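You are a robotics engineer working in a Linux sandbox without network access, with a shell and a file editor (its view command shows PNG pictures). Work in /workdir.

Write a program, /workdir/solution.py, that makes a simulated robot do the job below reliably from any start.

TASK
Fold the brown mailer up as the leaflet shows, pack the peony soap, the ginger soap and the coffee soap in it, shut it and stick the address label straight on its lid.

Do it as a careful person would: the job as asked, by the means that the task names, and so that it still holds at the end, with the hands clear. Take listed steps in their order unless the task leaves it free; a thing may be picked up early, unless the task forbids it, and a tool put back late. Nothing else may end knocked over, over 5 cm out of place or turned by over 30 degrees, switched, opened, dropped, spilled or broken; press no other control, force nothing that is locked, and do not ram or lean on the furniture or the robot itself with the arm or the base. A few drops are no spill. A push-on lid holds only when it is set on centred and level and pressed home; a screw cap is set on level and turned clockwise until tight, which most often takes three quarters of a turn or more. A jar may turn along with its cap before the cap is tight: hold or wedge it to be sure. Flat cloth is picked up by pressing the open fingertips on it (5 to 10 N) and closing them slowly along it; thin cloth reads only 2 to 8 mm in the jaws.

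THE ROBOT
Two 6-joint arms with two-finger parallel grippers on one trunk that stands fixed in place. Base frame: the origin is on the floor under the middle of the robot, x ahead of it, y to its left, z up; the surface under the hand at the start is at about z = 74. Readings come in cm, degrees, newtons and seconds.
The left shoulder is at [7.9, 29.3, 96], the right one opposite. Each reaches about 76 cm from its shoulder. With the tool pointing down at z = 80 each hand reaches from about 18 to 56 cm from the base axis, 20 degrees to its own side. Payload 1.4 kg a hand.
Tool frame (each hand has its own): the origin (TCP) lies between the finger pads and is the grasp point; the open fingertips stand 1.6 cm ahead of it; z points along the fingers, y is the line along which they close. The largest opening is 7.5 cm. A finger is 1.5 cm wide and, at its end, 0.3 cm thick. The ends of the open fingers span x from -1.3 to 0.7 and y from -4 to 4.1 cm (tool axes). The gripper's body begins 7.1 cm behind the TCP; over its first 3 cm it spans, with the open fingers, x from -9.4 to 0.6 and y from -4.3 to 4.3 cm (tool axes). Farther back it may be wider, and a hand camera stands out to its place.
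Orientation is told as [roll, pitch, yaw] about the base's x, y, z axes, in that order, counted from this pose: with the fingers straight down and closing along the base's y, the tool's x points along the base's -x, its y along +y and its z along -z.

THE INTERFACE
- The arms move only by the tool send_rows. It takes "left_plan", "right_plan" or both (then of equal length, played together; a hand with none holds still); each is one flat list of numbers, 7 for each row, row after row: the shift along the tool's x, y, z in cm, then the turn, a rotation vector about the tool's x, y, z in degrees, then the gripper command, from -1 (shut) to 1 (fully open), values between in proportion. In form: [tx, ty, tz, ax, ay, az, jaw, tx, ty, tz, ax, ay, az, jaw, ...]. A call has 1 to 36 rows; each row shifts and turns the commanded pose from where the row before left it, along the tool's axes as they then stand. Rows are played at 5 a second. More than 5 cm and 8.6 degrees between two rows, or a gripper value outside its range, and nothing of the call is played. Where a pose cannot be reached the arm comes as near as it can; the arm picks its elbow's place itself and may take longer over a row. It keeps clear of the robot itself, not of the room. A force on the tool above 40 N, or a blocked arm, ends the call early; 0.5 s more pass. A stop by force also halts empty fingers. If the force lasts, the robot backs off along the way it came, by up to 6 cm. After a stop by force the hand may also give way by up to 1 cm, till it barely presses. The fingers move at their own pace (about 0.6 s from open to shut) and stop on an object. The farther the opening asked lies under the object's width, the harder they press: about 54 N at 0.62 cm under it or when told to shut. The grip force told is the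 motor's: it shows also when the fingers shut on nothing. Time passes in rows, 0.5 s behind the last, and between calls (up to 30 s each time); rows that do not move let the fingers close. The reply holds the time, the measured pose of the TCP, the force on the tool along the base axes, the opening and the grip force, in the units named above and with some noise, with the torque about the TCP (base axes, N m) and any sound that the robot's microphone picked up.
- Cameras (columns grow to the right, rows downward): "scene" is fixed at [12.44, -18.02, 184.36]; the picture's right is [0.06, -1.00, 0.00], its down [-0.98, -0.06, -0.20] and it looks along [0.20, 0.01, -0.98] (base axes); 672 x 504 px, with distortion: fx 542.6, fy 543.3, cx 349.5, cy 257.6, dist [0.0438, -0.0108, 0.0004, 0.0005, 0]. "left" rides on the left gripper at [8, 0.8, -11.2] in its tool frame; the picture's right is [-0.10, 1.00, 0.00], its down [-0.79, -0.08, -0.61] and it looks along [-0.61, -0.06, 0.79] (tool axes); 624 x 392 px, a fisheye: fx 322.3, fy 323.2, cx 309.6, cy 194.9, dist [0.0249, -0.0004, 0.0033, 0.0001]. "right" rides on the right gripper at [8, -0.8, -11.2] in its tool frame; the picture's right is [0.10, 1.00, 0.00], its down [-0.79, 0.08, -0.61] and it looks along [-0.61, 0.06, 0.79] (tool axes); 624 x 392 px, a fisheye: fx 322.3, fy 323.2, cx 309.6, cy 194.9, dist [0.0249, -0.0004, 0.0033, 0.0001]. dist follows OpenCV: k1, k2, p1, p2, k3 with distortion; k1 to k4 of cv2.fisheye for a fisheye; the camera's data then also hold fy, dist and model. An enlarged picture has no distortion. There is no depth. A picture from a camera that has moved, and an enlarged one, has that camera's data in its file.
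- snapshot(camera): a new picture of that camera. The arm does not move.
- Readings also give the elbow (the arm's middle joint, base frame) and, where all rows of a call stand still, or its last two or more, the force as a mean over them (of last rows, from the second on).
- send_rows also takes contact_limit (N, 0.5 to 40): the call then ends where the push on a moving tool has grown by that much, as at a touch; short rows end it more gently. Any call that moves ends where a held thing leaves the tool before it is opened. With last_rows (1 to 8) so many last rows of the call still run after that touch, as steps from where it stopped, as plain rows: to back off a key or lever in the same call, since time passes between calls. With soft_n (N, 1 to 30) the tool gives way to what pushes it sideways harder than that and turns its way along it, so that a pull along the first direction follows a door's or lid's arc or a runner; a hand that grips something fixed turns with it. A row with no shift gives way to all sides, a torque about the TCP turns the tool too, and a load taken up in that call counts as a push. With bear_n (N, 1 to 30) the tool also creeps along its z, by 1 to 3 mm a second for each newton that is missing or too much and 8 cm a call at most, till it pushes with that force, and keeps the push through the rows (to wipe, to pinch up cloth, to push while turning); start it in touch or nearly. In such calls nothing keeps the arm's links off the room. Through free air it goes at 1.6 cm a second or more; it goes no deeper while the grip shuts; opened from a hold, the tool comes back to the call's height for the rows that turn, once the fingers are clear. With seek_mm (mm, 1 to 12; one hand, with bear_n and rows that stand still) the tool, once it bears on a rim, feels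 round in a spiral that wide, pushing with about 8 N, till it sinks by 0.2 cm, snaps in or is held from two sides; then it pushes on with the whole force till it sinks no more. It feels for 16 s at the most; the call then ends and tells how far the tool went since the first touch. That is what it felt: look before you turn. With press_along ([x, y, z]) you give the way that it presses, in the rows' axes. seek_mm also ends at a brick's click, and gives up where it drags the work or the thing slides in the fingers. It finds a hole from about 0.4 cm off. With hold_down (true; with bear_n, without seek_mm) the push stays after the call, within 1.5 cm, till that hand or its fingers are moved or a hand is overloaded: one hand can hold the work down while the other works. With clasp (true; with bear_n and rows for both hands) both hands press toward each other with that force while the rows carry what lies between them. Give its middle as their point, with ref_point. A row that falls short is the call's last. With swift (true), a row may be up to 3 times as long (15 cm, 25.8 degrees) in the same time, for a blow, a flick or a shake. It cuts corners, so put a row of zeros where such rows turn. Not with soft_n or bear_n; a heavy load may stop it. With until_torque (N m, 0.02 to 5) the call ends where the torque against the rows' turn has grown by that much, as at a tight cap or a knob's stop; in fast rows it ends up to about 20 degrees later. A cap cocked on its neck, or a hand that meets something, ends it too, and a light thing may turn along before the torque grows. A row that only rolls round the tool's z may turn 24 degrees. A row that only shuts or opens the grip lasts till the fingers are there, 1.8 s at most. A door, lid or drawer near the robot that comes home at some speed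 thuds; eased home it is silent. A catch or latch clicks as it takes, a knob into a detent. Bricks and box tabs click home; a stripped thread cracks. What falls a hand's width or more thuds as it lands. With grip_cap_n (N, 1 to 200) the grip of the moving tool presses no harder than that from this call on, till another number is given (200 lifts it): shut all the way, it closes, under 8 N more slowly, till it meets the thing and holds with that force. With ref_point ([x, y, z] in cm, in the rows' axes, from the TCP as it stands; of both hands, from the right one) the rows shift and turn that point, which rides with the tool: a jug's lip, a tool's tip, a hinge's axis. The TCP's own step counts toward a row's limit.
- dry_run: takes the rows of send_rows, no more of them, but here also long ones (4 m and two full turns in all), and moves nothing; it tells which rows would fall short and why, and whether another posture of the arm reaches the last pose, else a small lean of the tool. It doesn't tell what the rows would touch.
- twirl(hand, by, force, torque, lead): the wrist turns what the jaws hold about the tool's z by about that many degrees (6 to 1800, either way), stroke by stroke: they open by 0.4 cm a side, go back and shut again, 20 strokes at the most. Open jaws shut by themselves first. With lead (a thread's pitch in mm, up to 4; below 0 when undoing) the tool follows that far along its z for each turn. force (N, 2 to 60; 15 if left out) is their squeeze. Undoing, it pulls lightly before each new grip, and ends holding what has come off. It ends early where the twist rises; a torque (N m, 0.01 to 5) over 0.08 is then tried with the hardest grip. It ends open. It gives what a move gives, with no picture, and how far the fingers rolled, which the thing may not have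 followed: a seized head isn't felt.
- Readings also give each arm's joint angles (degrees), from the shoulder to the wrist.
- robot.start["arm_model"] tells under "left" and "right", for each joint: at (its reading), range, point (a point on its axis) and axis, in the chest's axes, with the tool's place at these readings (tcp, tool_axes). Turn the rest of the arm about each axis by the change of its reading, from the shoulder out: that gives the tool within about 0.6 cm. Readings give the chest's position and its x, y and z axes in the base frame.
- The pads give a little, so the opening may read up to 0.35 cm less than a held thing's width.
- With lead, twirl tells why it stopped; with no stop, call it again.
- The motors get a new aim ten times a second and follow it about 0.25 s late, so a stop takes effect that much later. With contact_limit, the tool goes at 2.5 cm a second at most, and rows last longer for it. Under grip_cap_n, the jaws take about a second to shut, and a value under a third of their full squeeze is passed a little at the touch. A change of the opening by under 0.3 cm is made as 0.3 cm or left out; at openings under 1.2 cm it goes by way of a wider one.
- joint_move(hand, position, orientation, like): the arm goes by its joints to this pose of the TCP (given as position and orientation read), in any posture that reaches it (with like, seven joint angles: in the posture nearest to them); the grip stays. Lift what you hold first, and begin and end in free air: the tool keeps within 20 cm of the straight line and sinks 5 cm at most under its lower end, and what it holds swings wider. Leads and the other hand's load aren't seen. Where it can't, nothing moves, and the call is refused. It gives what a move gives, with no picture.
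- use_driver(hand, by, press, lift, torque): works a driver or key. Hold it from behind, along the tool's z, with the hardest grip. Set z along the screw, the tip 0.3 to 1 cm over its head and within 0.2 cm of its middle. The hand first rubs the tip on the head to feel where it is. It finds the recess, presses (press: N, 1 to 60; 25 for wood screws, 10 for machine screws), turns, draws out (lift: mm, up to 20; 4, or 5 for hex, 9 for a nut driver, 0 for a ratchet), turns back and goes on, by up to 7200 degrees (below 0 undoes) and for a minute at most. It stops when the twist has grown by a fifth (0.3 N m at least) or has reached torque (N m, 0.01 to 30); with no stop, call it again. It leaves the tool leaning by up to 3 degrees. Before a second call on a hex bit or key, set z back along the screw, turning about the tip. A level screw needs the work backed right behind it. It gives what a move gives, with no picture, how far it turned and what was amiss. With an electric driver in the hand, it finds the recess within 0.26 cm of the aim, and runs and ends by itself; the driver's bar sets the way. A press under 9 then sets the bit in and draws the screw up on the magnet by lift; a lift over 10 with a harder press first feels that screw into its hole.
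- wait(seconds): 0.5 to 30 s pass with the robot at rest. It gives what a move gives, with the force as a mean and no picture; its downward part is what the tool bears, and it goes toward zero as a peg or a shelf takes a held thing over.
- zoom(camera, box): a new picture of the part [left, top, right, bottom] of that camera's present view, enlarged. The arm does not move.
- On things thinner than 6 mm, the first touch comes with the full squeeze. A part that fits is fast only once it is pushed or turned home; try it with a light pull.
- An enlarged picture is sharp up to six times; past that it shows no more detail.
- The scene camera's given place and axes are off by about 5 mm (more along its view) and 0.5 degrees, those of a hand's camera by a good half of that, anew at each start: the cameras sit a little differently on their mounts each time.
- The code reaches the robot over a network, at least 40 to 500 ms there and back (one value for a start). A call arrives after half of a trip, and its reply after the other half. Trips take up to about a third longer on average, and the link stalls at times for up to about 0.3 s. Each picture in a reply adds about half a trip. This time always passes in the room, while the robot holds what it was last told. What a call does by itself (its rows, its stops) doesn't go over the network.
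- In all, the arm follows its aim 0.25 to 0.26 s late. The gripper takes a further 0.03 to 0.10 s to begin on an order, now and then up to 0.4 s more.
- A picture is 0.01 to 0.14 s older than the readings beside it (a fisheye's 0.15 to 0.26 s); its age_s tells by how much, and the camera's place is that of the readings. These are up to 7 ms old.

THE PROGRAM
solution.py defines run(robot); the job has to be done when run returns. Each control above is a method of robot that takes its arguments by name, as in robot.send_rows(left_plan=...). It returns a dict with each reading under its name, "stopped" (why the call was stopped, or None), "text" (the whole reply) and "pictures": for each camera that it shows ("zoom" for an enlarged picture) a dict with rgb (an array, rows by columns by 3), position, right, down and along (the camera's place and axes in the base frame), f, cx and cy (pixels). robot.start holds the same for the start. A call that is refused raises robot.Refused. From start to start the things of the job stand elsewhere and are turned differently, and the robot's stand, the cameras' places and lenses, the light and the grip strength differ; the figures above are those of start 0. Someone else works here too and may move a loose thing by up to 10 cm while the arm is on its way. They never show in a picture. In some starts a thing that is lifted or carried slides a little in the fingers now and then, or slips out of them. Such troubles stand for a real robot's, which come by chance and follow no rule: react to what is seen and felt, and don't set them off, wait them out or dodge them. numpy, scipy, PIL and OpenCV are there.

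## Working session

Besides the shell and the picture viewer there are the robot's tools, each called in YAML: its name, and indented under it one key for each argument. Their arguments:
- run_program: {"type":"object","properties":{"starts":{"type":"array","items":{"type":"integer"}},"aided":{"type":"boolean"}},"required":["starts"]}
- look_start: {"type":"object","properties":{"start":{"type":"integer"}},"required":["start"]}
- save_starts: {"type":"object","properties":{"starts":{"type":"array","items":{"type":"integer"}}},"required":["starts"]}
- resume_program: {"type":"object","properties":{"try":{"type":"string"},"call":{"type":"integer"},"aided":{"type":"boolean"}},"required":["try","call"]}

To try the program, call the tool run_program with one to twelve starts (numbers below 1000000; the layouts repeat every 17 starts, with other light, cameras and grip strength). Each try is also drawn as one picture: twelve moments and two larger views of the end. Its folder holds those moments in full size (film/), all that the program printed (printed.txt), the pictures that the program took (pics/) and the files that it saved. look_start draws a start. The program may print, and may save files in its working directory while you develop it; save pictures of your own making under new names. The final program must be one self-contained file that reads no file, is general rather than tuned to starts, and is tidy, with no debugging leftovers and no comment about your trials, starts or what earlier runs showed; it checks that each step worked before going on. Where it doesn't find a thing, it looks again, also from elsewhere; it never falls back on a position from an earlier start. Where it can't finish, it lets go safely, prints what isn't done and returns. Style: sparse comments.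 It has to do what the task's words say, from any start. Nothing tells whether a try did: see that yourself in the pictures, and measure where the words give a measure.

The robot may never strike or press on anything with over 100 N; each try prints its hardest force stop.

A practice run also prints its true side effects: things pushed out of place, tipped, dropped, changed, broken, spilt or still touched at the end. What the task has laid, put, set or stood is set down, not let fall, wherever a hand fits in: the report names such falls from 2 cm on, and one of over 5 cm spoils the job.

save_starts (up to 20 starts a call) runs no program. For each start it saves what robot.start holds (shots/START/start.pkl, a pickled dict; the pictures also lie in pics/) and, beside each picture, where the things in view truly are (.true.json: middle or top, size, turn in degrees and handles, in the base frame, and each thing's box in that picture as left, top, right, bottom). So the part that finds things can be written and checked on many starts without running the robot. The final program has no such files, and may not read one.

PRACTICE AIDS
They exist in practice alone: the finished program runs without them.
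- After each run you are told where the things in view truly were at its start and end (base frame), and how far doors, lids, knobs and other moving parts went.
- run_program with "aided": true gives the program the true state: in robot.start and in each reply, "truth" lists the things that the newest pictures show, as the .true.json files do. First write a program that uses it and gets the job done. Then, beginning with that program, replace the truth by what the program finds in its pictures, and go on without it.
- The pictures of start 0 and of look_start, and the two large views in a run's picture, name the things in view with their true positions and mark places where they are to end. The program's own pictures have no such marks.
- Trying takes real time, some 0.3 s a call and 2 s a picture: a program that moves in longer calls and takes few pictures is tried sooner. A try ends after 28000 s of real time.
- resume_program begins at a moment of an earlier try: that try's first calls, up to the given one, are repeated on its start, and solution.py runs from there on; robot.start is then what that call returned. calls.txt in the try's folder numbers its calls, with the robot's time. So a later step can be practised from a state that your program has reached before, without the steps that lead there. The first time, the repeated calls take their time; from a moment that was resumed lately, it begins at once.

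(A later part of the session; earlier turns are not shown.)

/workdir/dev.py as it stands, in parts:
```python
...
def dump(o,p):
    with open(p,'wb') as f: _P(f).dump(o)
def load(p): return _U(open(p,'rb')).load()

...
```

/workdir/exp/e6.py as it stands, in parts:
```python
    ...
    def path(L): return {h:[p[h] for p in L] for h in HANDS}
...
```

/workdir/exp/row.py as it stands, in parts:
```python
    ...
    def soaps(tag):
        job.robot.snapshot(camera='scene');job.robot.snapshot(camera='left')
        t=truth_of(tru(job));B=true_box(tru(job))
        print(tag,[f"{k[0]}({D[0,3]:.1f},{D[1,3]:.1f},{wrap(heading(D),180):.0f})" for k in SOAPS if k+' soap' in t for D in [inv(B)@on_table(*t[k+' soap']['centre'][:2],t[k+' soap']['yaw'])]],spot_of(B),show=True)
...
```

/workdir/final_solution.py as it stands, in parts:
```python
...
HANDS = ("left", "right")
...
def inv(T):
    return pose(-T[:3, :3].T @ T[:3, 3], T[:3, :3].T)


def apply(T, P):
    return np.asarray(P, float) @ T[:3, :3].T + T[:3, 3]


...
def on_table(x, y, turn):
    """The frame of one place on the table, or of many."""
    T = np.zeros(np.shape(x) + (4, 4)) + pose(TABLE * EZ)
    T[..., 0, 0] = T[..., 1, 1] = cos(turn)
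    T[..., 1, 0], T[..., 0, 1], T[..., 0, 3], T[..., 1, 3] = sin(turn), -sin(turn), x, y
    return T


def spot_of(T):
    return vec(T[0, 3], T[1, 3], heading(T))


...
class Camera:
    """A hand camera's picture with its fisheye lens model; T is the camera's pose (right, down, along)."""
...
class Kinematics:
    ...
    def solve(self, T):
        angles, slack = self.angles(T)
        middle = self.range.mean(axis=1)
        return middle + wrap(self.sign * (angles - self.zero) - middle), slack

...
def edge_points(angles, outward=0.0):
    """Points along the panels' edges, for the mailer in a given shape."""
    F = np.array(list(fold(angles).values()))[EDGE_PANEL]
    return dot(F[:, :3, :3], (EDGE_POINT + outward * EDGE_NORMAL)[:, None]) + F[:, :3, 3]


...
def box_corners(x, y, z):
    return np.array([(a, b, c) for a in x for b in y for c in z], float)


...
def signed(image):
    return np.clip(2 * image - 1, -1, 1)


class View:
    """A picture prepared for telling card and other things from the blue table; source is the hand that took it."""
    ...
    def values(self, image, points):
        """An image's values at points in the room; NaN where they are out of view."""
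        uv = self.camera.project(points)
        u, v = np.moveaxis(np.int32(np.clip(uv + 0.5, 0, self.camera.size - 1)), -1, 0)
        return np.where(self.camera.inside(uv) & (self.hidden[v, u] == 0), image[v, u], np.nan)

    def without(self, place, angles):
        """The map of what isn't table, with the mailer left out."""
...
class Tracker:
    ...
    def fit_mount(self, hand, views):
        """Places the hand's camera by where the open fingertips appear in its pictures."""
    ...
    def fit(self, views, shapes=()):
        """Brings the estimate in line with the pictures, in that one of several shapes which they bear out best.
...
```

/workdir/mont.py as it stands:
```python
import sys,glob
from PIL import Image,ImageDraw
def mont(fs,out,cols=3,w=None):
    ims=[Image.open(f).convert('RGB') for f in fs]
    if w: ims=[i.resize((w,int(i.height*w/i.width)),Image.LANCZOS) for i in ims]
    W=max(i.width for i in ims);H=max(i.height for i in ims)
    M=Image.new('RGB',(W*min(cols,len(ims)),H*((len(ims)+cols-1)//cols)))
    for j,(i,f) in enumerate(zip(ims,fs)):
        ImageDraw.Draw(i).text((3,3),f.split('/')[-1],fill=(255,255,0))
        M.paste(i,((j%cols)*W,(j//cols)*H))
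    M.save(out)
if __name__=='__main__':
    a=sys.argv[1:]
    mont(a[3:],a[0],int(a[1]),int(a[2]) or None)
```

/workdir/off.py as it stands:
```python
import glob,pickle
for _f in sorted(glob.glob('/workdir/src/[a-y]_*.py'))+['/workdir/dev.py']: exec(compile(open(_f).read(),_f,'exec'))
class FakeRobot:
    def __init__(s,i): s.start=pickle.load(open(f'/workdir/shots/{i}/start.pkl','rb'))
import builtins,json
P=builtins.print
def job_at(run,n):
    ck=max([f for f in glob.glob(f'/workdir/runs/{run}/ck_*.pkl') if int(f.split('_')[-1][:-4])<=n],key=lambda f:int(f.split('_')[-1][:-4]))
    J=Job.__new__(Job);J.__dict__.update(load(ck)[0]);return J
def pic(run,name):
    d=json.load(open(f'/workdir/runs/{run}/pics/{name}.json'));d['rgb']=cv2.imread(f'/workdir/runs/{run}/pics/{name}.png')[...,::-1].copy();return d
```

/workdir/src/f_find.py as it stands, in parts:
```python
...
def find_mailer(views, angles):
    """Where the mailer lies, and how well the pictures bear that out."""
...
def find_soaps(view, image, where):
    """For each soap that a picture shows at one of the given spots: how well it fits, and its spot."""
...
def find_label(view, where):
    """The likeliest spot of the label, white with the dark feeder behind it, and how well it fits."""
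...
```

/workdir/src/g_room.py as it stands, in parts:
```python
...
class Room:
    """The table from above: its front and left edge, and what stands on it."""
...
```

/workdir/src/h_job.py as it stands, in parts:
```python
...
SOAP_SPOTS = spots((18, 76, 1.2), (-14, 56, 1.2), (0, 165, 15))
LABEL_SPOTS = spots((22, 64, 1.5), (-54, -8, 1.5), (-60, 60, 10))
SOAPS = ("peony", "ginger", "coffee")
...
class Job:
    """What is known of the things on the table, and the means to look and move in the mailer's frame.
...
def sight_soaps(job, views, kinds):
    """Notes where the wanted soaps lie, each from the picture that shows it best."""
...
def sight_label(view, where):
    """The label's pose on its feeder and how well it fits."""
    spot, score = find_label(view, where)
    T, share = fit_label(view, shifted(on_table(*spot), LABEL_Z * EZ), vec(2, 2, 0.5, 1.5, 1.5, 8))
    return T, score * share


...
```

```bash
cd /workdir && cat > replay.py <<'EOF'
from off import *
import sys,os
def names(run): return [os.path.basename(f)[:-4] for f in sorted(glob.glob(f'/workdir/runs/{run}/pics/*.png'))][3:]
def set_arm(job,hand,p):
    arm=job.arms[hand]; arm.aim=arm.read=Camera(p).T@inv(arm.eye); arm.q=arm.kin.solve(arm.read)[0]
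def view_of(job,run,name):
    p=pic(run,name);h=name.split('_')[1];set_arm(job,h,p);return View(h,p,job.arms)
def survey_views(run,n=3):
    s=int(run.split('start')[1]);job=Job(FakeRobot(s));N=names(run);views=[]
    for k in range(n):
        ps=[pic(run,x) for x in N[2*k:2*k+2]]
        for h,p in zip(HANDS,ps): set_arm(job,h,p)
        views+=[View(h,p,job.arms) for h,p in zip(HANDS,ps)]
    spot,score=find_mailer(views[:6],{})
    job.track.place=on_table(*spot)
    for hand in HANDS: job.track.fit_mount(hand,[v for v in views[:6] if v.source==hand])
    job.track.fit(views[:6])
    for v in views[6:]: pass
    return job,views,score
if __name__=='__main__':
    run=sys.argv[1];job,views,score=survey_views(run,6)
    P(score,spot_of(job.place))
    for v in views:
        if v.source=='left': P({k:(round(f,2),s.round(1)) for k,(f,s) in find_soaps(v,v.without(job.place,job.angles),SOAP_SPOTS).items()})
        else:
            spot,sc=find_label(v,LABEL_SPOTS);T,fit=sight_label(v,LABEL_SPOTS);P('   label',spot,round(sc,2),spot_of(T),round(fit,2))
    ims=[]
    for v in views[1:8:2]:
        white, dark = signed((v.glare + 0.25) / 0.7), signed(np.minimum(-v.glare / 0.4, (0.13 - v.warm) / 0.08))
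        ims.append(np.hstack([v.camera.rgb]+[np.uint8(np.dstack([127+127*x]*3)) for x in (white,dark)]))
    cv2.imwrite('/tmp/a.png',cv2.resize(np.vstack(ims),None,fx=.7,fy=.7)[...,::-1])
EOF
python3 replay.py 099_start72
```

```text
2.6406054 [42.05  7.91 18.54]
{'coffee': (np.float32(0.81), array([60.6, 37.1, 74.7])), 'ginger': (np.float32(0.9), array([44.3, 37.7, 82.3]))}
   label [ 54.75 -24.   -10.  ] 0.26 [ 54.21 -24.98   0.18] 0.16
{}
   label [ 53.75 -24.75 -58.  ] 0.36 [ 49.09 -28.86 -76.74] 0.26
{'coffee': (np.float32(0.85), array([60.2, 37. , 73.8])), 'ginger': (np.float32(0.9), array([44.7, 37.9, 84.7]))}
   label [ 54.25 -25.    -4.  ] 0.28 [ 54.26 -24.98   0.22] 0.23
{'peony': (np.float32(0.89), array([34.9, 41. , 76.5])), 'ginger': (np.float32(0.83), array([45.3, 40. , 81.2])), 'coffee': (np.float32(0.65), array([60.8, 37.9, 70.5]))}
   label [ 40.   -49.75 -50.  ] 0.28 [ 39.85 -48.86 -34.07] 0.08
{}
   label [ 54.75 -25.   -42.  ] 0.34 [ 54.21 -25.62   1.86] 0.31
{'ginger': (np.float32(0.9), array([45.3, 39. , 80. ])), 'peony': (np.float32(0.95), array([35.1, 40.1, 76.2])), 'coffee': (np.float32(0.8), array([61.2, 36.8, 69.2]))}
   label [ 52.25 -49.25 -54.  ] 0.32 [ 50.22 -48.82 -74.73] 0.11
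```

View /tmp/a.png

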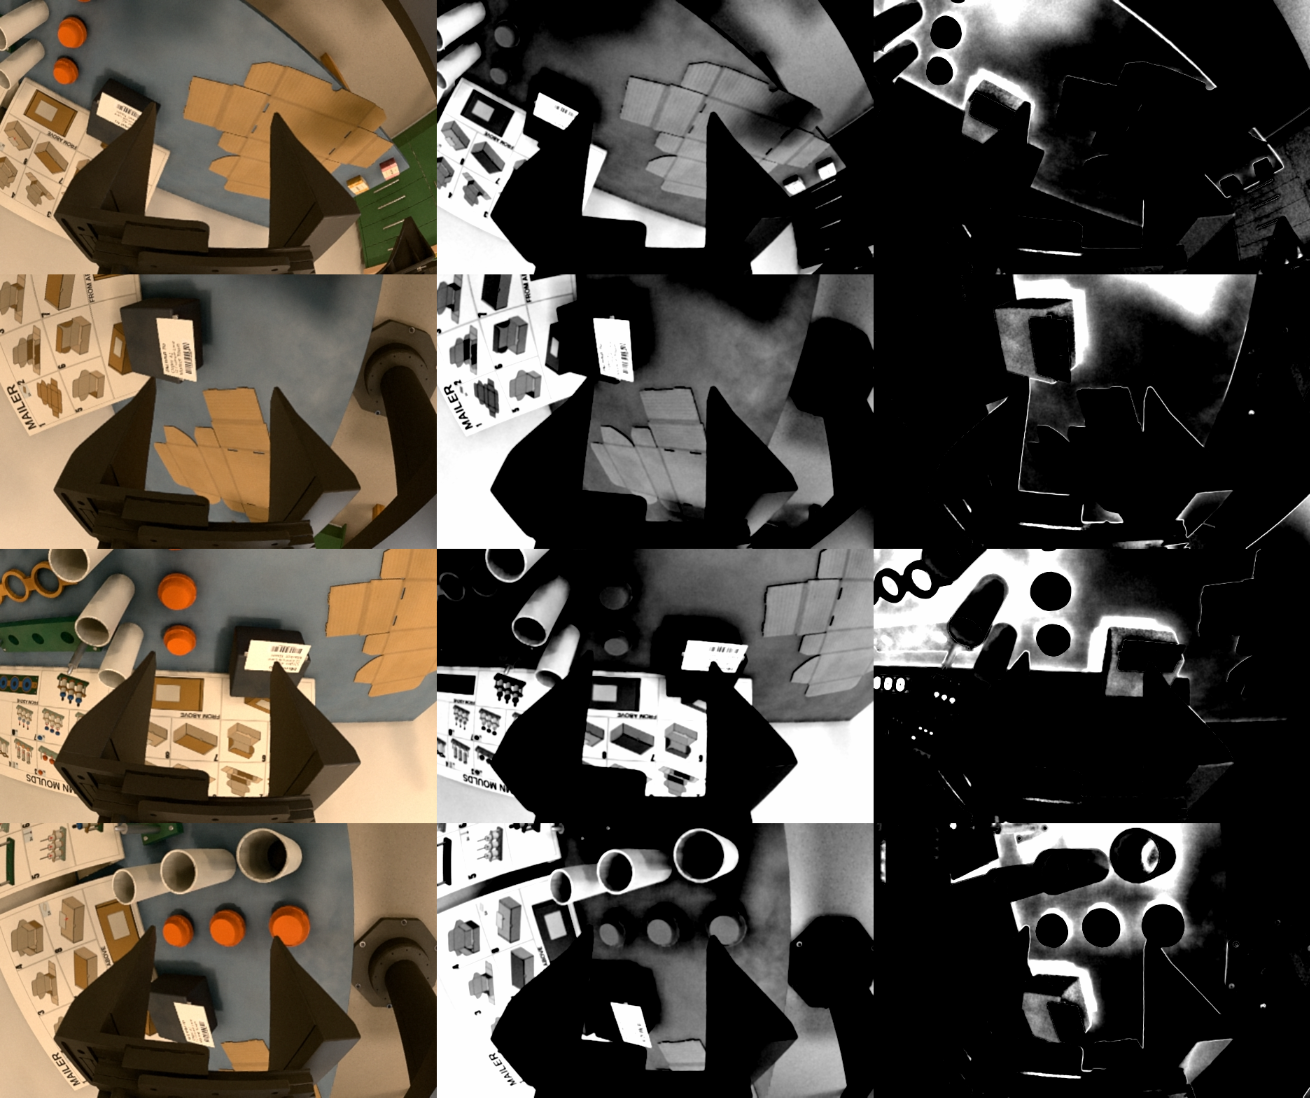

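```bash
cd /workdir; cat src/m_label.py
```

```text
ON_LID = pose((0, -1, 6.9))
LABEL_GRASPS = [("left", yaw) for yaw in range(2, 43, 5)] + [("right", yaw) for yaw in (32, 38, 45)]


def pinch_point(yaw):
    """Where the label is taken: nearer its corner where the finger would otherwise brush the feeder."""
    return vec(np.interp(yaw, (7, 22), (-2.25, -1.9)), np.interp(yaw, (7, 22), (3.05, 2.3)), 0)


def on_label(grasp, back=0.0, opening=0.0, up=0.0, aside=0.0):
    """The step that has a near corner of the label between the fingers, in the label's frame."""
    hand, yaw = grasp
    R = rot(EZ, yaw) @ tilted(0, 66, -90)
    tip = pinch_point(yaw) + (0.3 * aside, aside, up) - back * unit(R[:, 2] * (1, 1, 0))
    return touch(tip, R, opening).mirrored(SIDE[hand])


def off_label(grasp):
    return on_label(grasp, 5, 3.8, 10, 2)


def on_stuck_label(hand, x, y, opening, force=0.0):
    """The step that presses on the label; y counts toward the hand's own side."""
    return touch((x, y, 0), tilted(-90, 20, -90), opening, force=-force * EZ).mirrored(SIDE[hand])


def label_grasp(job):
    """The grasp that reaches the feeder best; the left hand is preferred, as its side of the feeder is free."""
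    def merit(grasp):
        steps = [off_label(grasp), on_label(grasp, 6, 3.8, 4), on_label(grasp), on_label(grasp, 1, 0, 9)]
        reach = job.reach(grasp[0], [step.placed(job.label) for step in steps])
        return min(reach, EASY if grasp[0] == "left" else 1) - 0.03 * abs(grasp[1] - 32)

    return max(LABEL_GRASPS, key=merit)


def search_label(job):
    """Looks for the label on its feeder, from one place after another."""
    job.rest("left")
    for step in SURVEY:
        job.arms.move({"right": step.mirrored(-1)}, rest=3)
        label, fit = sight_label(job.picture("right"), LABEL_SPOTS)
        if fit > 0.33:
            job.label, job.room.feeder = label, feeder_block(label)
            return
    raise Failed("the label is neither on its feeder nor on the lid")


def light_on(view, label):
    return np.nanmedian(view.values(view.light, apply(label, spots((-2.2, 0.8, 1), (-3.5, 3.5, 1), (0, 0, 1)))))


def take_label(job, grasp):
    """Peels the label off its feeder. Returns False where it is to be tried anew."""
    hand = grasp[0]
    job.arms.move({OTHER[hand]: touch((34, -52, 100), tilted(20, 30, 0), OPEN) if hand == "left" else REST})
    job.arms.move({hand: [off_label(grasp), on_label(grasp, 6, 3.8, 4)]}, job.label, rest=3)
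    for back, up, spread in ((3.5, 1.4, vec(2, 2, 0.5, 1.5, 1.5, 8)), (3, -0.2, vec(1, 1, 0.5, 1.5, 1.5, 3))):
        view = job.picture(hand)
        T, share = fit_label(view, job.label, spread)
        S(job, f'label {grasp} {twist_between(job.label, T)} {share:.2f}', [])
        if share < 0.6:
            job.arms.move({hand: off_label(grasp)}, job.label)
            search_label(job)
            return False
        job.label = T
        job.arms.move({hand: on_label(grasp, back, 3.8, up)}, job.label, speed=7, rest=2)
        job.arms.settle(hand)
    job.arms.move({hand: on_label(grasp, 0, 3.8, -0.2)}, job.label, speed=6, rest=1)
    job.arms.grip({hand: 0})
    S(job, 'pinched', [hand])
    job.arms.move({hand: [on_label(grasp, back, 0, up) for back, up in ((0, 1), (0.3, 2.5), (1, 5))]}, job.label, speed=4)
    job.arms.move({hand: on_label(grasp, 1, 0, 9)}, job.label, speed=8, rest=2)
    darker = light_on(view, job.label) - light_on(job.picture(hand), job.label)
    S(job, f'darker {darker:.2f}', [])
    return not darker < 0.5


def view_lid(job, hand):
    job.arms.move({hand: lifted(on_stuck_label(hand, 1, 9, OPEN), 9 * EZ)}, job.place @ ON_LID, rest=2)
    job.track.may_have_moved(0.3, 1)
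    job.look(hand)
    return job.views[0]


def turn_in_fingers(job, grasp, view):
    """How far the drooping label has turned in the fingers."""
    hand, yaw = grasp
    flat = job.arms[hand].at @ inv(on_label(grasp).T)
    pinch = pinch_point(yaw)
    guesses = [Step(turn_about(pinch, rot(EZ, yaw) @ EX, 31) @ turn_about(pinch, EZ, turn)) for turn in (0, -14, 14, -28, 28)]
    fits = [fit_label(view, flat @ guess.mirrored(SIDE[hand]).T, vec(1, 1, 1, 5, 5, 8)) for guess in guesses]
    label, share = max(fits, key=lambda fit: fit[1])
    R = (inv(flat) @ label)[:3, :3]
    turn = atan2(R[1, 0] - R[0, 1], R[0, 0] + R[1, 1])
    S(job, f'in fingers {turn:.1f} {share:.2f} {truth_of(tru(job)).get("address label")}', [])
    return turn if share > 0.55 else 0.0


def stick_label(job, grasp):
    """Lays the label on the lid, far end first, and holds it down while the finger under it comes out."""
    hand, other = grasp[0], OTHER[grasp[0]]
    job.arms.move({hand: on_label(grasp, -1, 0, 9)}, job.place @ ON_LID, speed=15)
    turn = turn_in_fingers(job, grasp, view_lid(job, other))
    ckpt(job, [], 'held')
    lid = job.place @ ON_LID
    frame = lid @ turn_about(np.zeros(3), EZ, -turn)
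    arc = [on_label(grasp, -0.8 * (8.3 - np.sqrt(8.3 ** 2 - min(up, 4.3) ** 2)), 0, up) for up in (5.5, 4, 2.5, 1.5, 0.7)]
    job.arms.move({hand: arc[0]}, frame, speed=8, rest=1)
    job.arms.settle(hand)
    job.arms.move({hand: arc}, frame, speed=3, rest=2)
    press = on_stuck_label(other, 0.3, 2.5, 3.2, 6)
    job.arms.move({other: [lifted(press, 3 * EZ), lifted(press, 0.7 * EZ)]}, lid, speed=8, rest=1)
    job.arms.move({other: [lifted(press, 0), press]}, lid, rest=2)
    job.arms.move({hand: [on_label(grasp, back, 1.4, 1.3) for back in (0, 0, 0, 4)]}, frame, speed=3, rest=1)
    job.arms.move({hand: [on_label(grasp, 7, 1.4, 6), on_label(grasp, 8, OPEN, 12, 8)]}, frame, speed=14)
    dabs = [lifted(press, EZ)]
    for y in (3.4, 0.8, -1.4, -3.4):
        dab = on_stuck_label(other, 0, y, 3.8, 6)
        dabs += [lifted(dab, 1.3 * EZ), lifted(dab, 0), dab, dab, lifted(dab, 0), lifted(dab, 1.3 * EZ)]
    job.arms.move({other: dabs + [lifted(dabs[-1], 4 * EZ)]}, lid, speed=6)


class Label(Task):
    shape, trouble = SHUT, "the label is not on the lid"

    def keys(self, grasp):
        hand, other = grasp[0], OTHER[grasp[0]]
        keys = [(hand, on_label(grasp, 0, 0, up)) for up in (1.5, 9)]
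        keys += [(other, on_stuck_label(other, 0, y, 3.8)) for y in (-3.4, 3.4)]
        return [(h, step.placed(ON_LID).mirrored(SIDE[h])) for h, step in keys] + list(both(beside_box(2)).items())

    def way(self, job, spot):
        return label_grasp(job)

    def ease(self, job, where):
        grasp = label_grasp(job)
        self.ways = [grasp]
        steps = on_label(grasp, 0, 3), on_label(grasp, 3, 3, 1.4)
        hand = np.vstack([apply(job.label @ step.T, hand_points(grasp[0], 3)) for step in steps])
        seen_from_box = np.array([apply(inv(T), hand) for T in on_table(*where.T)])
        return np.minimum(super().ease(job, where), 8 * WALLS.distance(seen_from_box).min(axis=1) + 2)

    def done(self, job):
        return job.labelled

    def attempt(self, job, grasp):
        if take_label(job, grasp):
            stick_label(job, grasp)
            label, share = fit_label(view_lid(job, OTHER[grasp[0]]), job.place @ ON_LID, vec(2, 2, 0.1, 0.5, 0.5, 8))
            S(job, f'stuck {spot_of(inv(job.place) @ label)} {share:.2f}', [])
            job.labelled = share > 0.4
            if job.labelled and abs(heading(inv(job.place) @ label)) > 5:
                print("The label is not straight.")
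```

```bash
cd /workdir && cat > ana20.py <<'EOF'
from replay import *
import multiprocessing as mp
def one(run):
    job,views,score=survey_views(run,3)
    out=f'{run} mailer {score:.2f} '
    for h in HANDS:
        vs=[v for v in views if v.source==h];r=[];c=[]
        for v in vs:
            sm=cv2.GaussianBlur(v.camera.rgb.astype(np.float32),(0,0),.8)
            red=np.log((sm[...,0]+15)/(sm[...,2]+15));r.append(np.percentile(red[v.hidden==0],10))
            c.append(np.nanmedian(v.values(v.warm,apply(job.place,edge_points({},-1.3)))))
        t=np.median([np.percentile(v.warm[v.hidden==0],10) for v in vs])
        out+=f'| {h[0]} red {np.median(r):+.2f} table {t:+.2f} card {np.nanmedian(c):.2f} '
    L=[(sight_label(v,LABEL_SPOTS),v) for v in views[1::2]]
    (T,fit),v=max(L,key=lambda x:x[0][1])
    behind=apply(T,box_corners((5,7,9),(-3.5,0,3.5),(0,)))
    out+=f'| label {[round(float(x[0][1]),2) for x in L]} feeder warm {np.nanmedian(v.values(v.warm,behind)):.2f} glare {np.nanmedian(v.values(v.glare,behind)):.2f} {spot_of(T).round(1)}'
    dump((job.arms.arm,job.place,views),f'/tmp/sv_{run}.pkl')
    return out
runs=[f'098_start{s}' for s in range(52,64)]+[f'099_start{s}' for s in range(64,75)]
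with mp.Pool(2) as p:
    for o in p.imap(one,runs): P(o,flush=True)
EOF
time OMP_NUM_THREADS=1 OPENBLAS_NUM_THREADS=1 python3 ana20.py
```

```text
098_start52 mailer 1.44 | l red -0.27 table -0.08 card 0.15 | r red -0.18 table -0.06 card 0.18 | label [0.97, 0.53, 0.88] feeder warm 0.01 glare -0.63 [ 48.4 -31.1 -23.6]
098_start53 mailer 1.65 | l red -0.17 table -0.05 card 0.19 | r red -0.17 table -0.05 card 0.18 | label [0.84, 0.39, 0.43] feeder warm 0.02 glare -0.57 [ 38.1 -21.2  -0.9]
098_start54 mailer 2.19 | l red -0.17 table -0.06 card 0.18 | r red -0.16 table -0.05 card 0.19 | label [0.88, 0.5, 0.34] feeder warm 0.01 glare -0.76 [ 38.5 -25.2  -8.2]
098_start55 mailer 2.61 | l red -0.17 table -0.05 card 0.18 | r red -0.18 table -0.06 card 0.18 | label [0.37, 0.91, 0.67] feeder warm 0.00 glare -0.67 [ 54.5 -25.    0.5]
098_start56 mailer 2.91 | l red -0.05 table -0.02 card 0.24 | r red -0.08 table -0.03 card 0.23 | label [0.23, 0.47, 0.13] feeder warm 0.05 glare -0.38 [ 29.9 -21.8  -5.3]
098_start57 mailer 2.70 | l red -0.08 table -0.03 card 0.21 | r red -0.12 table -0.04 card 0.20 | label [0.96, 0.46, 0.87] feeder warm 0.02 glare -0.53 [ 43.5 -31.5  -4.4]
098_start58 mailer 2.43 | l red -0.06 table -0.02 card 0.22 | r red -0.11 table -0.04 card 0.20 | label [0.09, 0.69, 0.05] feeder warm 0.04 glare -1.52 [ 33.  -31.2 -15.3]
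098_start59 mailer 2.66 | l red -0.07 table -0.02 card 0.21 | r red -0.07 table -0.02 card 0.21 | label [0.43, 0.75, 0.82] feeder warm 0.05 glare -0.53 [ 43.7 -26.2 -19.3]
098_start60 mailer 3.08 | l red -0.09 table -0.03 card 0.22 | r red -0.13 table -0.04 card 0.20 | label [0.78, 0.65, 0.78] feeder warm 0.04 glare -0.52 [ 43.1 -24.5 -36.8]
098_start61 mailer 1.83 | l red -0.15 table -0.05 card 0.19 | r red -0.23 table -0.07 card 0.17 | label [0.23, 0.02, 0.19] feeder warm -0.01 glare -0.61 [ 38.  -39.4   3.2]
098_start62 mailer 1.49 | l red -0.26 table -0.08 card 0.15 | r red -0.26 table -0.08 card 0.14 | label [0.34, 0.52, 0.06] feeder warm -0.03 glare -0.42 [ 37.2 -25.9 -16.3]
098_start63 mailer 2.56 | l red -0.10 table -0.03 card 0.20 | r red -0.11 table -0.04 card 0.20 | label [0.08, 0.06, 0.13] feeder warm 0.05 glare -0.83 [ 37.8 -39.1  22.6]
099_start64 mailer 3.02 | l red -0.15 table -0.05 card 0.19 | r red -0.19 table -0.06 card 0.18 | label [0.78, 0.9, 0.89] feeder warm 0.01 glare -0.65 [ 50.4 -27.7  19.9]
099_start65 mailer 2.08 | l red -0.10 table -0.03 card 0.21 | r red -0.03 table -0.01 card 0.23 | label [0.71, 0.44, 0.75] feeder warm 0.06 glare -0.46 [ 43.8 -18.9 -32.7]
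099_start66 mailer 2.28 | l red -0.08 table -0.03 card 0.21 | r red -0.05 table -0.02 card 0.22 | label [0.35, 0.53, 0.08] feeder warm 0.06 glare -0.45 [ 35.7 -25.9  -5.2]
099_start67 mailer 2.72 | l red -0.15 table -0.05 card 0.20 | r red -0.07 table -0.02 card 0.22 | label [0.85, 0.44, 0.89] feeder warm 0.04 glare -0.57 [ 43.5 -31.   -4.7]
099_start68 mailer 1.99 | l red -0.13 table -0.04 card 0.21 | r red -0.20 table -0.06 card 0.19 | label [0.09, 0.0, 0.01] feeder warm 0.20 glare 0.10 [ 34.8 -23.2  21.8]
099_start69 mailer 1.60 | l red -0.08 table -0.03 card 0.21 | r red -0.08 table -0.02 card 0.21 | label [0.96, 0.5, 0.86] feeder warm 0.06 glare -0.64 [ 48.5 -31.  -23.4]
099_start70 mailer 1.69 | l red -0.19 table -0.06 card 0.17 | r red -0.18 table -0.06 card 0.17 | label [0.78, 0.38, 0.45] feeder warm 0.00 glare -0.51 [ 38.1 -21.2  -1. ]
099_start71 mailer 2.09 | l red -0.11 table -0.04 card 0.21 | r red -0.08 table -0.03 card 0.21 | label [0.59, 0.36, 0.38] feeder warm 0.06 glare -0.84 [ 38.3 -25.2  -8.2]
099_start72 mailer 2.64 | l red -0.11 table -0.04 card 0.21 | r red +0.02 table +0.01 card 0.25 | label [0.16, 0.27, 0.23] feeder warm 0.00 glare -0.82 [ 49.1 -28.9 -76.9]
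099_start73 mailer 2.70 | l red -0.14 table -0.04 card 0.20 | r red -0.13 table -0.04 card 0.19 | label [0.21, 0.48, 0.06] feeder warm 0.03 glare -0.35 [ 29.7 -21.8  -5.3]
099_start74 mailer 2.36 | l red -0.15 table -0.05 card 0.18 | r red -0.08 table -0.03 card 0.20 | label [0.91, 0.31, 0.88] feeder warm 0.04 glare -0.53 [ 43.5 -31.4  -4.4]
real	0m50.651s
user	1m28.030s
sys	0m7.427s
```

```bash
cd /workdir && F=($(ls runs/099_start65/pics/*.png | tail -n +4)); echo ${#F[@]}; S=""; for i in $(seq 10 6 $((${#F[@]}-1))); do S="$S ${F[$i]}"; done; python3 mont.py /tmp/b.png 6 300 $S; grep -c joint_move runs/099_start65/calls.txt; grep joint_move runs/099_start65/calls.txt | awk '{print $1}' | tr '\n' ' '
```

```text
146
13
120 121 156 161 162 236 246 269 275 501 502 800 801 
```

View /tmp/b.png

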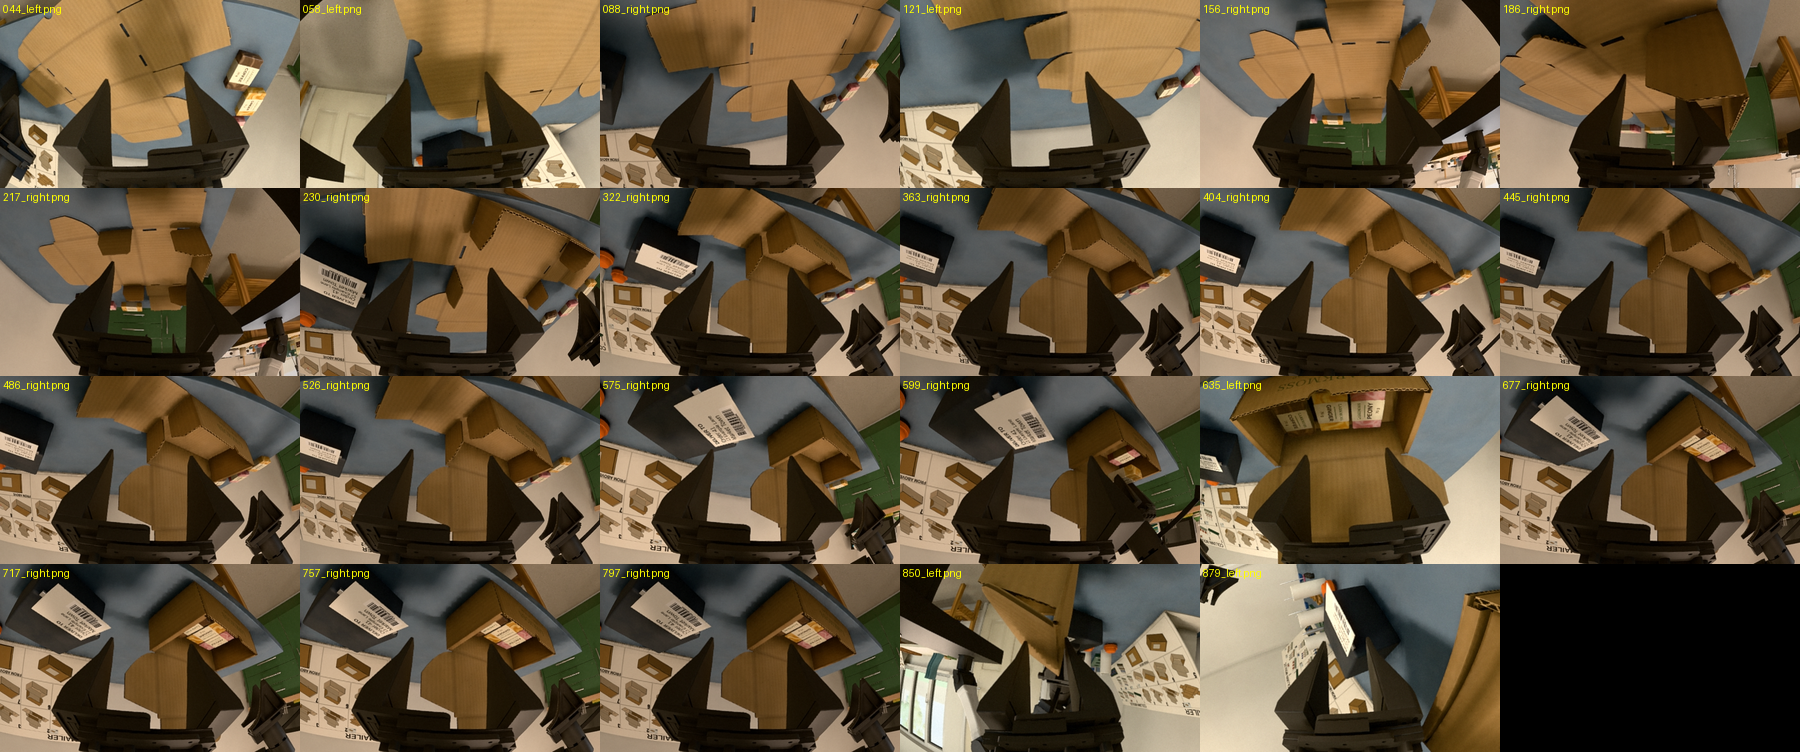

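```bash
cd /workdir && cat src/i_move.py; sed -n 280,310p runs/099_start65/calls.txt | tr '\n' ';'; echo; sed -n 620,650p runs/099_start65/calls.txt | tr '\n' ';'; ls runs/099_start65/pics/*.png | xargs -n1 basename | sed -n '50,150p' | tr '\n' ' '
```

```text
PLACES = spots((33, 48, 1.5), (-8, 24, 2), (-25, 25, 5))
BASE_CORNERS = box_corners((-HALF_X, HALF_X), (-HALF_Y, HALF_Y), (0,))


def outline(shape):
    return edge_points(shape)[::5]


class Task:
    """A part of the job. It can be done in several ways; keys are the hand poses that a way depends on."""

    shape, ways, tries, tried, apart = {}, [None], 4, (), 17
    soap = mapped = None
    overhang = 0.0

    def ease(self, job, where):
        """For each way and each spot of the mailer, how much there is to spare."""
        room = np.minimum(job.room.clearance(laid_at(where, outline(self.shape))) + 0.5,
                          job.room.inset(laid_at(where, BASE_CORNERS)).min(axis=1) + self.overhang)
        return np.minimum([job.ease(self.keys(way), where, apart=self.apart) for way in self.ways], 6 * room)

    def way(self, job, spot):
        """The easiest way; those that were tried in vain count less."""
        tried = [sum(way is other for other in self.tried) for way in self.ways]
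        return self.ways[np.argmax(self.ease(job, spot[None])[:, 0] - 2.5 * np.array(tried))]


def soaps_covered(job, shape, where, stuck):
    """How many soaps would be in the way, for each spot of the mailer. Those that can't be moved count far more."""
    points = laid_at(where, np.vstack([outline(shape), (0, HALF_Y + 1 if shape else INNER_END + 2, 0)]))
    return np.sum([(soap_block(spot).distance(points).min(axis=1) < 1.8) * (20 if kind in stuck else 1)
                   for kind, spot in job.soaps.items()], axis=0)


def plan(job, tasks, stuck):
    """A spot for the mailer for each task, with room to spare and few moves. The first is None if it can stay."""
    here = spot_of(job.place)
    where = np.vstack([here, PLACES])
    apart = norm((where[:, None] - where) * (1, 1, 0.3))
    cost, onward, covered = np.zeros(len(where)), [], {}
    for task in tasks[::-1]:
        if len(task.shape) not in covered:
            covered[len(task.shape)] = 7 * soaps_covered(job, task.shape, where, stuck)
        moving = (apart > 0) * (9 + 0.15 * apart) + covered[len(task.shape)] * ((apart > 0) | (task is tasks[0]))
        if task.mapped is None:
            task.mapped = task.ease(job, PLACES).max(axis=0)
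        ease = np.r_[task.ease(job, here[None]).max(), task.mapped]
        cost = cost + 0.12 * (EASY - ease) ** 2 + 8 * np.maximum(0, 4 - ease) + 0.02 * norm((where - (39, 1, 0)) * (1, 1, 0.5))
        if job.locked and task.soap in job.soaps:
            cost = cost + 6 * np.clip(3 - soap_access(job, task.soap, where), 0, 10)
        total = cost + moving
        cost = total.min(axis=1)
        onward.append(total.argmin(axis=1))
    chosen = [0]
    for step in onward[::-1]:
        chosen.append(step[chosen[-1]])
    return where[chosen[1:]], chosen[1] != 0


def route_to(job, target):
    """Spots along a way for the mailer to a target, round whatever stands on the table."""
    start = spot_of(job.place)
    vias = spots((-9, 9, 3), (-9, 9, 3), (0, 1, 0.125))
    vias = vias * (1, 1, 0) + start + (target - start) * np.column_stack([0.5 + 0 * vias[:, :2], vias[:, 2]])
    s = np.linspace(0, 1, 13)[:, None, None]
    routes = np.swapaxes(np.vstack([start + s * (vias - start), vias + s[1:] * (target - vias)]), 0, 1)
    spare = np.minimum(job.room.clearance(laid_at(routes, outline(job.angles))),
                       job.room.inset(laid_at(routes, BASE_CORNERS)).min(axis=-1) + 2)
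    lacking = np.maximum(0, np.minimum(2.5, np.linspace(spare[0, 0], spare[0, -1], spare.shape[1])) - spare)
    steps = norm(np.diff(routes, axis=1) * (1, 1, 0.35))
    return routes[np.argmin(steps.sum(axis=1) + 0.5 * (steps ** 2).sum(axis=1) + 3 * (lacking ** 2).sum(axis=1))]


def slide_blank(job, route):
    """Slides the blank under two fingertips, as far along a route as they can take it in one stroke."""
    handles = [(0, 14), (0, -14), (1, 8), (1, -8)]
    flat = max(job.angles.values()) < 8
    if flat:
        handles += [(0, 21), (0, -21), (0, 0), (-9, 7), (-9, -7), (9, 12), (9, -12), (18, 7), (18, -7), (18, 0), (26, 0)]
    tips = laid_at(route, [(*handle, CARD) for handle in handles])
    strokes = {}
    for hand in HANDS:
        strokes[hand] = []
        for k in range(len(handles)):
            options = []
            for lean in (10, 19, 30)[:2 + flat]:
                R = tilted(0, lean, -50)
                where = tips[:, k] * (1, 1, 0)
                ease = np.minimum(job.ease([(hand, touch(0.6 * EZ, R, 0))], where), 5 * job.room.inset(where))
                options.append((np.minimum.accumulate(ease), R))
            strokes[hand].append(max(options, key=lambda option: option[0].clip(0, 8).sum()))

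    def reach(pair):
        a, b = pair
        ease = np.minimum(strokes["left"][a][0], strokes["right"][b][0])
        return np.sum(np.minimum.accumulate(np.minimum(ease, 5 * (tips[:, a, 1] - tips[:, b, 1] - 19))) > 5)

    pair = max(np.ndindex(len(handles), len(handles)), key=reach)
    count, pair = reach(pair), dict(zip(HANDS, pair))
    if count < 2:
        raise Failed("the blank lies out of reach")

    def pressing(hand, n, force=(0, 0, 0)):
        R = Step(pose(R=strokes[hand][pair[hand]][1])).mirrored(SIDE[hand]).T[:3, :3]
        return touch(tips[n, pair[hand]], R, 0, force=force)

    job.travel({h: job.local(h, lifted(pressing(h, 0), 9 * EZ, OPEN)) for h in HANDS})
    before = job.place
    if not job.look(*HANDS) or norm(job.place[:3, 3] - before[:3, 3]) > 2:
        return
    tips = apply(job.place @ inv(before), tips[:1]) * np.linspace(1, 0, len(tips))[:, None, None] \
        + tips - tips[:1] * np.linspace(1, 0, len(tips))[:, None, None]
    job.arms.move({h: [lifted(pressing(h, 0), z * EZ) for z in (4, 1.2)] for h in HANDS}, speed=12, rest=1)
    job.arms.move({h: [pressing(h, 0), pressing(h, 0, -5 * EZ)] for h in HANDS}, speed=4, rest=1)
    held = [apply(inv(job.place) @ job.arms[h].at, (0.3, 0, 1.6)) for h in HANDS]
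    marks = np.unique(np.r_[np.arange(0, count, 3), count - 1])
    job.arms.move({h: [pressing(h, b, 2.3 * unit(tips[b, pair[h]] - tips[a, pair[h]]) - 5 * EZ) for a, b in zip(marks, marks[1:])]
                   for h in HANDS}, speed=7, rest=2)
    S(job, 'slid', HANDS)
    ends = [apply(job.arms[h].at, (0.3, 0, 1.6)) for h in HANDS]
    turn = atan2(*(ends[0] - ends[1])[1::-1]) - atan2(*(held[0] - held[1])[1::-1])
    job.track.place = on_table(*(np.mean(ends, axis=0) - rot(EZ, turn) @ np.mean(held, axis=0))[:2], turn)
    job.arms.move({h: [Step(job.arms[h].at, 0), Step(shifted(job.arms[h].at, 3 * EZ), 0),
                       Step(shifted(job.arms[h].at, 10 * EZ), OPEN)] for h in HANDS}, speed=14, rest=2)
    job.track.may_have_moved(1, 4)
    job.look(*HANDS)


def at_side(y, z, tilt, lean, opening, force=(0, 0)):
    """The step with the inner fingertip at a place in the box's cross-section."""
    return touch((0.3 + (lean - 12) / 16, y, z), rot(EX, -tilt) @ tilted(0, lean, 0), opening, -1, (0, *force))


def astride_side(z, opening, press=0.0):
    """The step with a side wall between the fingers, leant so far that the palm reaches the wall's top."""
    return Step(at_side(10.5 - opening / 2, z, 0, 46, opening).T, opening, -press * EZ, (0.4, 0, -7))


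def take_wall(job, hand):
    """Grips a locked side wall. Returns whether it is between the fingers."""
    job.travel({hand: astride_side(9.5, 4.5)})
    job.move({hand: [astride_side(6, 3.5), astride_side(2.6, 2.8)]}, speed=10, rest=1)
    job.arms.grip({hand: 0})
    S(job, 'wall', [hand])
    return job.arms[hand].width > 0.45


def let_go(job, hands, opening=3.5, by=8 * EZ):
    steps = {h: Step(job.at(h), opening) for h in hands}
    job.move({h: [job.step(h).toward(Step(step.T, job.step(h).opening), x) for x in (0.4, 0.8, 1, 1)]
              + [step, step, lifted(step, by)] for h, step in steps.items()}, speed=14)


def oversee(job, moved=(0.6, 2), shapes=()):
    job.travel(both(OVERSEE))
    job.track.may_have_moved(*moved)
    return job.look(*HANDS, shapes=shapes)


def carry_box(job, route):
    """Slides the box along a route by a locked side wall."""
    hand = job.locked[0]
    job.rest(OTHER[hand])
    if take_wall(job, hand):
        grasp = inv(job.place) @ job.arms[hand].at
        job.arms.move({hand: [on_table(*spot) @ grasp for spot in route[6::6]]}, speed=10, spin=20, rest=2)
        job.track.place = on_table(*spot_of(job.arms[hand].at @ inv(grasp)))
        seat_again(job, hand, 20)
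    let_go(job, [hand])
    oversee(job, (1, 3))


def beside_box(away=0.0, push=0.0):
    return at_side(HALF_Y + 0.3 + away, 3.8, 22, 14, 0, (-push, 0))


def clasp_box(job, route):
    """Slides the shut box along a route between the two hands."""
    job.travel(both(lifted(beside_box(2), 6 * EZ)))
    job.move(both([beside_box(1.5), beside_box(0.3), beside_box(), beside_box(0, 6)]), speed=8, rest=1)
    job.arms.move({h: [beside_box(0, 6).mirrored(SIDE[h]).placed(on_table(*spot)) for spot in route[6::6]] for h in HANDS},
                  speed=7, spin=15, rest=2)
    job.track.place = on_table(*route[-1])
    job.move(both([beside_box(), beside_box(2), lifted(beside_box(2), 6 * EZ)]), speed=10)
    oversee(job, (1, 3))
280 697.2 s send_rows;281 699.0 s send_rows;282 700.2 s send_rows;283 703.0 s send_rows;284 704.7 s send_rows;285 707.5 s send_rows;286 709.3 s send_rows;287 710.5 s send_rows;288 713.3 s send_rows;289 717.0 s send_rows;290 717.2 s snapshot;291 717.7 s snapshot;292 727.5 s send_rows;293 730.2 s send_rows;294 732.0 s send_rows;295 733.2 s send_rows;296 735.2 s send_rows;297 736.6 s send_rows;298 739.4 s send_rows;299 741.2 s send_rows;300 742.3 s send_rows;301 745.1 s send_rows;302 748.8 s send_rows;303 749.0 s snapshot;304 749.5 s snapshot;305 759.2 s send_rows;306 762.0 s send_rows;307 763.9 s send_rows;308 765.1 s send_rows;309 767.1 s send_rows;310 768.7 s send_rows;
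620 1486.4 s send_rows;621 1489.2 s send_rows;622 1491.0 s send_rows;623 1492.2 s send_rows;624 1494.2 s send_rows;625 1495.5 s send_rows;626 1498.3 s send_rows;627 1500.2 s send_rows;628 1501.4 s send_rows;629 1504.2 s send_rows;630 1507.2 s send_rows;631 1507.5 s snapshot;632 1507.9 s snapshot;633 1512.7 s send_rows;634 1515.2 s send_rows;635 1517.0 s send_rows;636 1518.2 s send_rows;637 1520.2 s send_rows;638 1521.6 s send_rows;639 1524.4 s send_rows;640 1526.1 s send_rows;641 1527.4 s send_rows;642 1530.2 s send_rows;643 1533.2 s send_rows;644 1533.5 s snapshot;645 1534.0 s snapshot;646 1538.7 s send_rows;647 1541.5 s send_rows;648 1543.3 s send_rows;649 1544.5 s send_rows;650 1546.5 s send_rows;217_right.png 220_left.png 221_right.png 226_left.png 227_right.png 229_left.png 230_right.png 236_left.png 237_right.png 254_left.png 294_left.png 321_left.png 322_right.png 334_left.png 335_right.png 348_left.png 349_right.png 362_left.png 363_right.png 376_left.png 377_right.png 389_left.png 390_right.png 403_left.png 404_right.png 417_left.png 418_right.png 430_left.png 431_right.png 444_left.png 445_right.png 458_left.png 459_right.png 471_left.png 472_right.png 485_left.png 486_right.png 498_left.png 499_right.png 512_left.png 513_right.png 525_left.png 526_right.png 532_right.png 558_left.png 559_right.png 572_left.png 573_right.png 575_right.png 577_left.png 584_right.png 590_left.png 591_right.png 594_left.png 599_right.png 605_left.png 608_left.png 617_right.png 619_left.png 628_right.png 635_left.png 637_left.png 638_right.png 663_left.png 664_right.png 676_left.png 677_right.png 689_left.png 690_right.png 703_left.png 704_right.png 716_left.png 717_right.png 729_left.png 730_right.png 742_left.png 743_right.png 756_left.png 757_right.png 769_left.png 770_right.png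 782_left.png 783_right.png 796_left.png 797_right.png 809_left.png 810_right.png 811_left.png 812_right.png 844_left.png 850_left.png 865_left.png 866_right.png 873_left.png 874_right.png 877_left.png 879_left.png 885_left.png 888_right.png 898_right.png 
```

```bash
cd /workdir && cat > ana21.py <<'EOF'
from replay import *
import time
def restore(run):
    s=int(run.split('start')[1]);job=Job(FakeRobot(s));arm,place,views=load(f'/tmp/sv_{run}.pkl');job.arms.arm=arm;job.track.place=place
    return job,views
def look(job,run,ns,shapes=()):
    ps={n.split('_')[1]:pic(run,n) for n in ns}
    for h,p in ps.items(): set_arm(job,h,p)
    job.picture=lambda h:View(h,ps[h],job.arms)
    return job.look(*ps,shapes=shapes)
if __name__=='__main__':
    for run in sorted(glob.glob('/tmp/sv_*')):
        run=run[8:-4];job,views=restore(run);job2=Job(job.robot);o=run
        for h in HANDS:
            def cast(v):
                sm=cv2.GaussianBlur(v.camera.rgb.astype(np.float32),(0,0),.8);red=np.log((sm[...,0]+15)/(sm[...,2]+15));return np.percentile(red[v.hidden==0],[3,10])
            a=cast(View(h,job.robot.start['pictures'][h],job2.arms));b=np.array([cast(v) for v in views if v.source==h])
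            o+=f' | start {a} survey10 {b[:,1]}'
        P(o)
    run='099_start65';job,views,_=survey_views(run,4);N=names(run);P(N[:24])
    sight_soaps(job,views[::2],SOAPS);job.label=max([sight_label(v,LABEL_SPOTS) for v in views[1::2]],key=lambda l:l[1])[0];job.room=Room(views,job.place,job.soaps.values(),job.label)
    dump({k:v for k,v in job.__dict__.items() if k!='robot'}|{'arms':None,'track':None,'arm':job.arms.arm,'place':job.place,'cov':job.track.cov},'/tmp/j65.pkl')
EOF
time python3 ana21.py; python3 mont.py /tmp/b.png 6 300 $(ls runs/099_start65/pics/*.png | sed -n '10,33p')
```

```text
098_start52 | start [-0.3  -0.27] survey10 [-0.27 -0.27 -0.26] | start [-0.3  -0.21] survey10 [-0.18 -0.17 -0.2 ]
098_start53 | start [-0.24 -0.18] survey10 [-0.18 -0.16 -0.17] | start [-0.26 -0.19] survey10 [-0.17 -0.15 -0.18]
098_start54 | start [-0.23 -0.17] survey10 [-0.17 -0.17 -0.18] | start [-0.25 -0.16] survey10 [-0.16 -0.15 -0.17]
098_start55 | start [-0.18 -0.16] survey10 [-0.17 -0.16 -0.17] | start [-0.2  -0.18] survey10 [-0.18 -0.16 -0.2 ]
098_start56 | start [-0.09 -0.05] survey10 [-0.05 -0.04 -0.06] | start [-0.18 -0.11] survey10 [-0.08 -0.08 -0.09]
098_start57 | start [-0.16 -0.08] survey10 [-0.09 -0.08 -0.08] | start [-0.24 -0.16] survey10 [-0.12 -0.11 -0.16]
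098_start58 | start [-0.05 -0.02] survey10 [-0.06 -0.06 -0.06] | start [-0.24 -0.13] survey10 [-0.11 -0.1  -0.12]
098_start59 | start [-0.08  0.21] survey10 [-0.07 -0.07 -0.07] | start [-0.09 -0.07] survey10 [-0.07 -0.05 -0.07]
098_start60 | start [-0.14 -0.09] survey10 [-0.09 -0.09 -0.09] | start [-0.18 -0.14] survey10 [-0.13 -0.11 -0.13]
098_start61 | start [-0.15 -0.12] survey10 [-0.15 -0.16 -0.15] | start [-0.29 -0.24] survey10 [-0.23 -0.21 -0.23]
098_start62 | start [-0.24 -0.05] survey10 [-0.26 -0.24 -0.26] | start [-0.36 -0.29] survey10 [-0.26 -0.25 -0.28]
098_start63 | start [-0.12 -0.1 ] survey10 [-0.1  -0.1  -0.09] | start [-0.15 -0.13] survey10 [-0.12 -0.11 -0.11]
099_start64 | start [-0.17 -0.14] survey10 [-0.15 -0.14 -0.15] | start [-0.22 -0.19] survey10 [-0.19 -0.17 -0.2 ]
099_start65 | start [-0.1   0.22] survey10 [-0.1  -0.09 -0.1 ] | start [-0.06 -0.03] survey10 [-0.03 -0.02 -0.04]
099_start66 | start [-0.1  -0.08] survey10 [-0.08 -0.07 -0.08] | start [-0.16 -0.11] survey10 [-0.05 -0.05 -0.06]
099_start67 | start [-0.29 -0.16] survey10 [-0.15 -0.16 -0.15] | start [-0.23 -0.13] survey10 [-0.07 -0.05 -0.09]
099_start68 | start [-0.19 -0.14] survey10 [-0.15 -0.13 -0.12] | start [-0.28 -0.21] survey10 [-0.2  -0.18 -0.2 ]
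099_start69 | start [-0.13 -0.08] survey10 [-0.09 -0.08 -0.08] | start [-0.14 -0.1 ] survey10 [-0.08 -0.07 -0.08]
099_start70 | start [-0.3  -0.21] survey10 [-0.21 -0.19 -0.19] | start [-0.3  -0.22] survey10 [-0.18 -0.16 -0.2 ]
099_start71 | start [-0.14 -0.11] survey10 [-0.11 -0.1  -0.12] | start [-0.14 -0.08] survey10 [-0.08 -0.07 -0.1 ]
099_start72 | start [-0.14 -0.11] survey10 [-0.11 -0.11 -0.12] | start [0.   0.02] survey10 [0.02 0.04 0.02]
099_start73 | start [-0.15 -0.13] survey10 [-0.14 -0.13 -0.14] | start [-0.21 -0.16] survey10 [-0.13 -0.12 -0.14]
099_start74 | start [-0.14  0.15] survey10 [-0.16 -0.15 -0.15] | start [-0.15 -0.09] survey10 [-0.08 -0.07 -0.09]
['003_left', '004_right', '007_left', '008_right', '010_left', '011_right', '016_left', '030_left', '041_left', '042_right', '044_left', '046_right', '049_left', '050_right', '052_left', '053_right', '058_left', '067_left', '070_left', '080_left', '081_right', '087_left', '088_right', '092_left']
real	0m9.994s
user	0m10.407s
sys	0m0.770s
```

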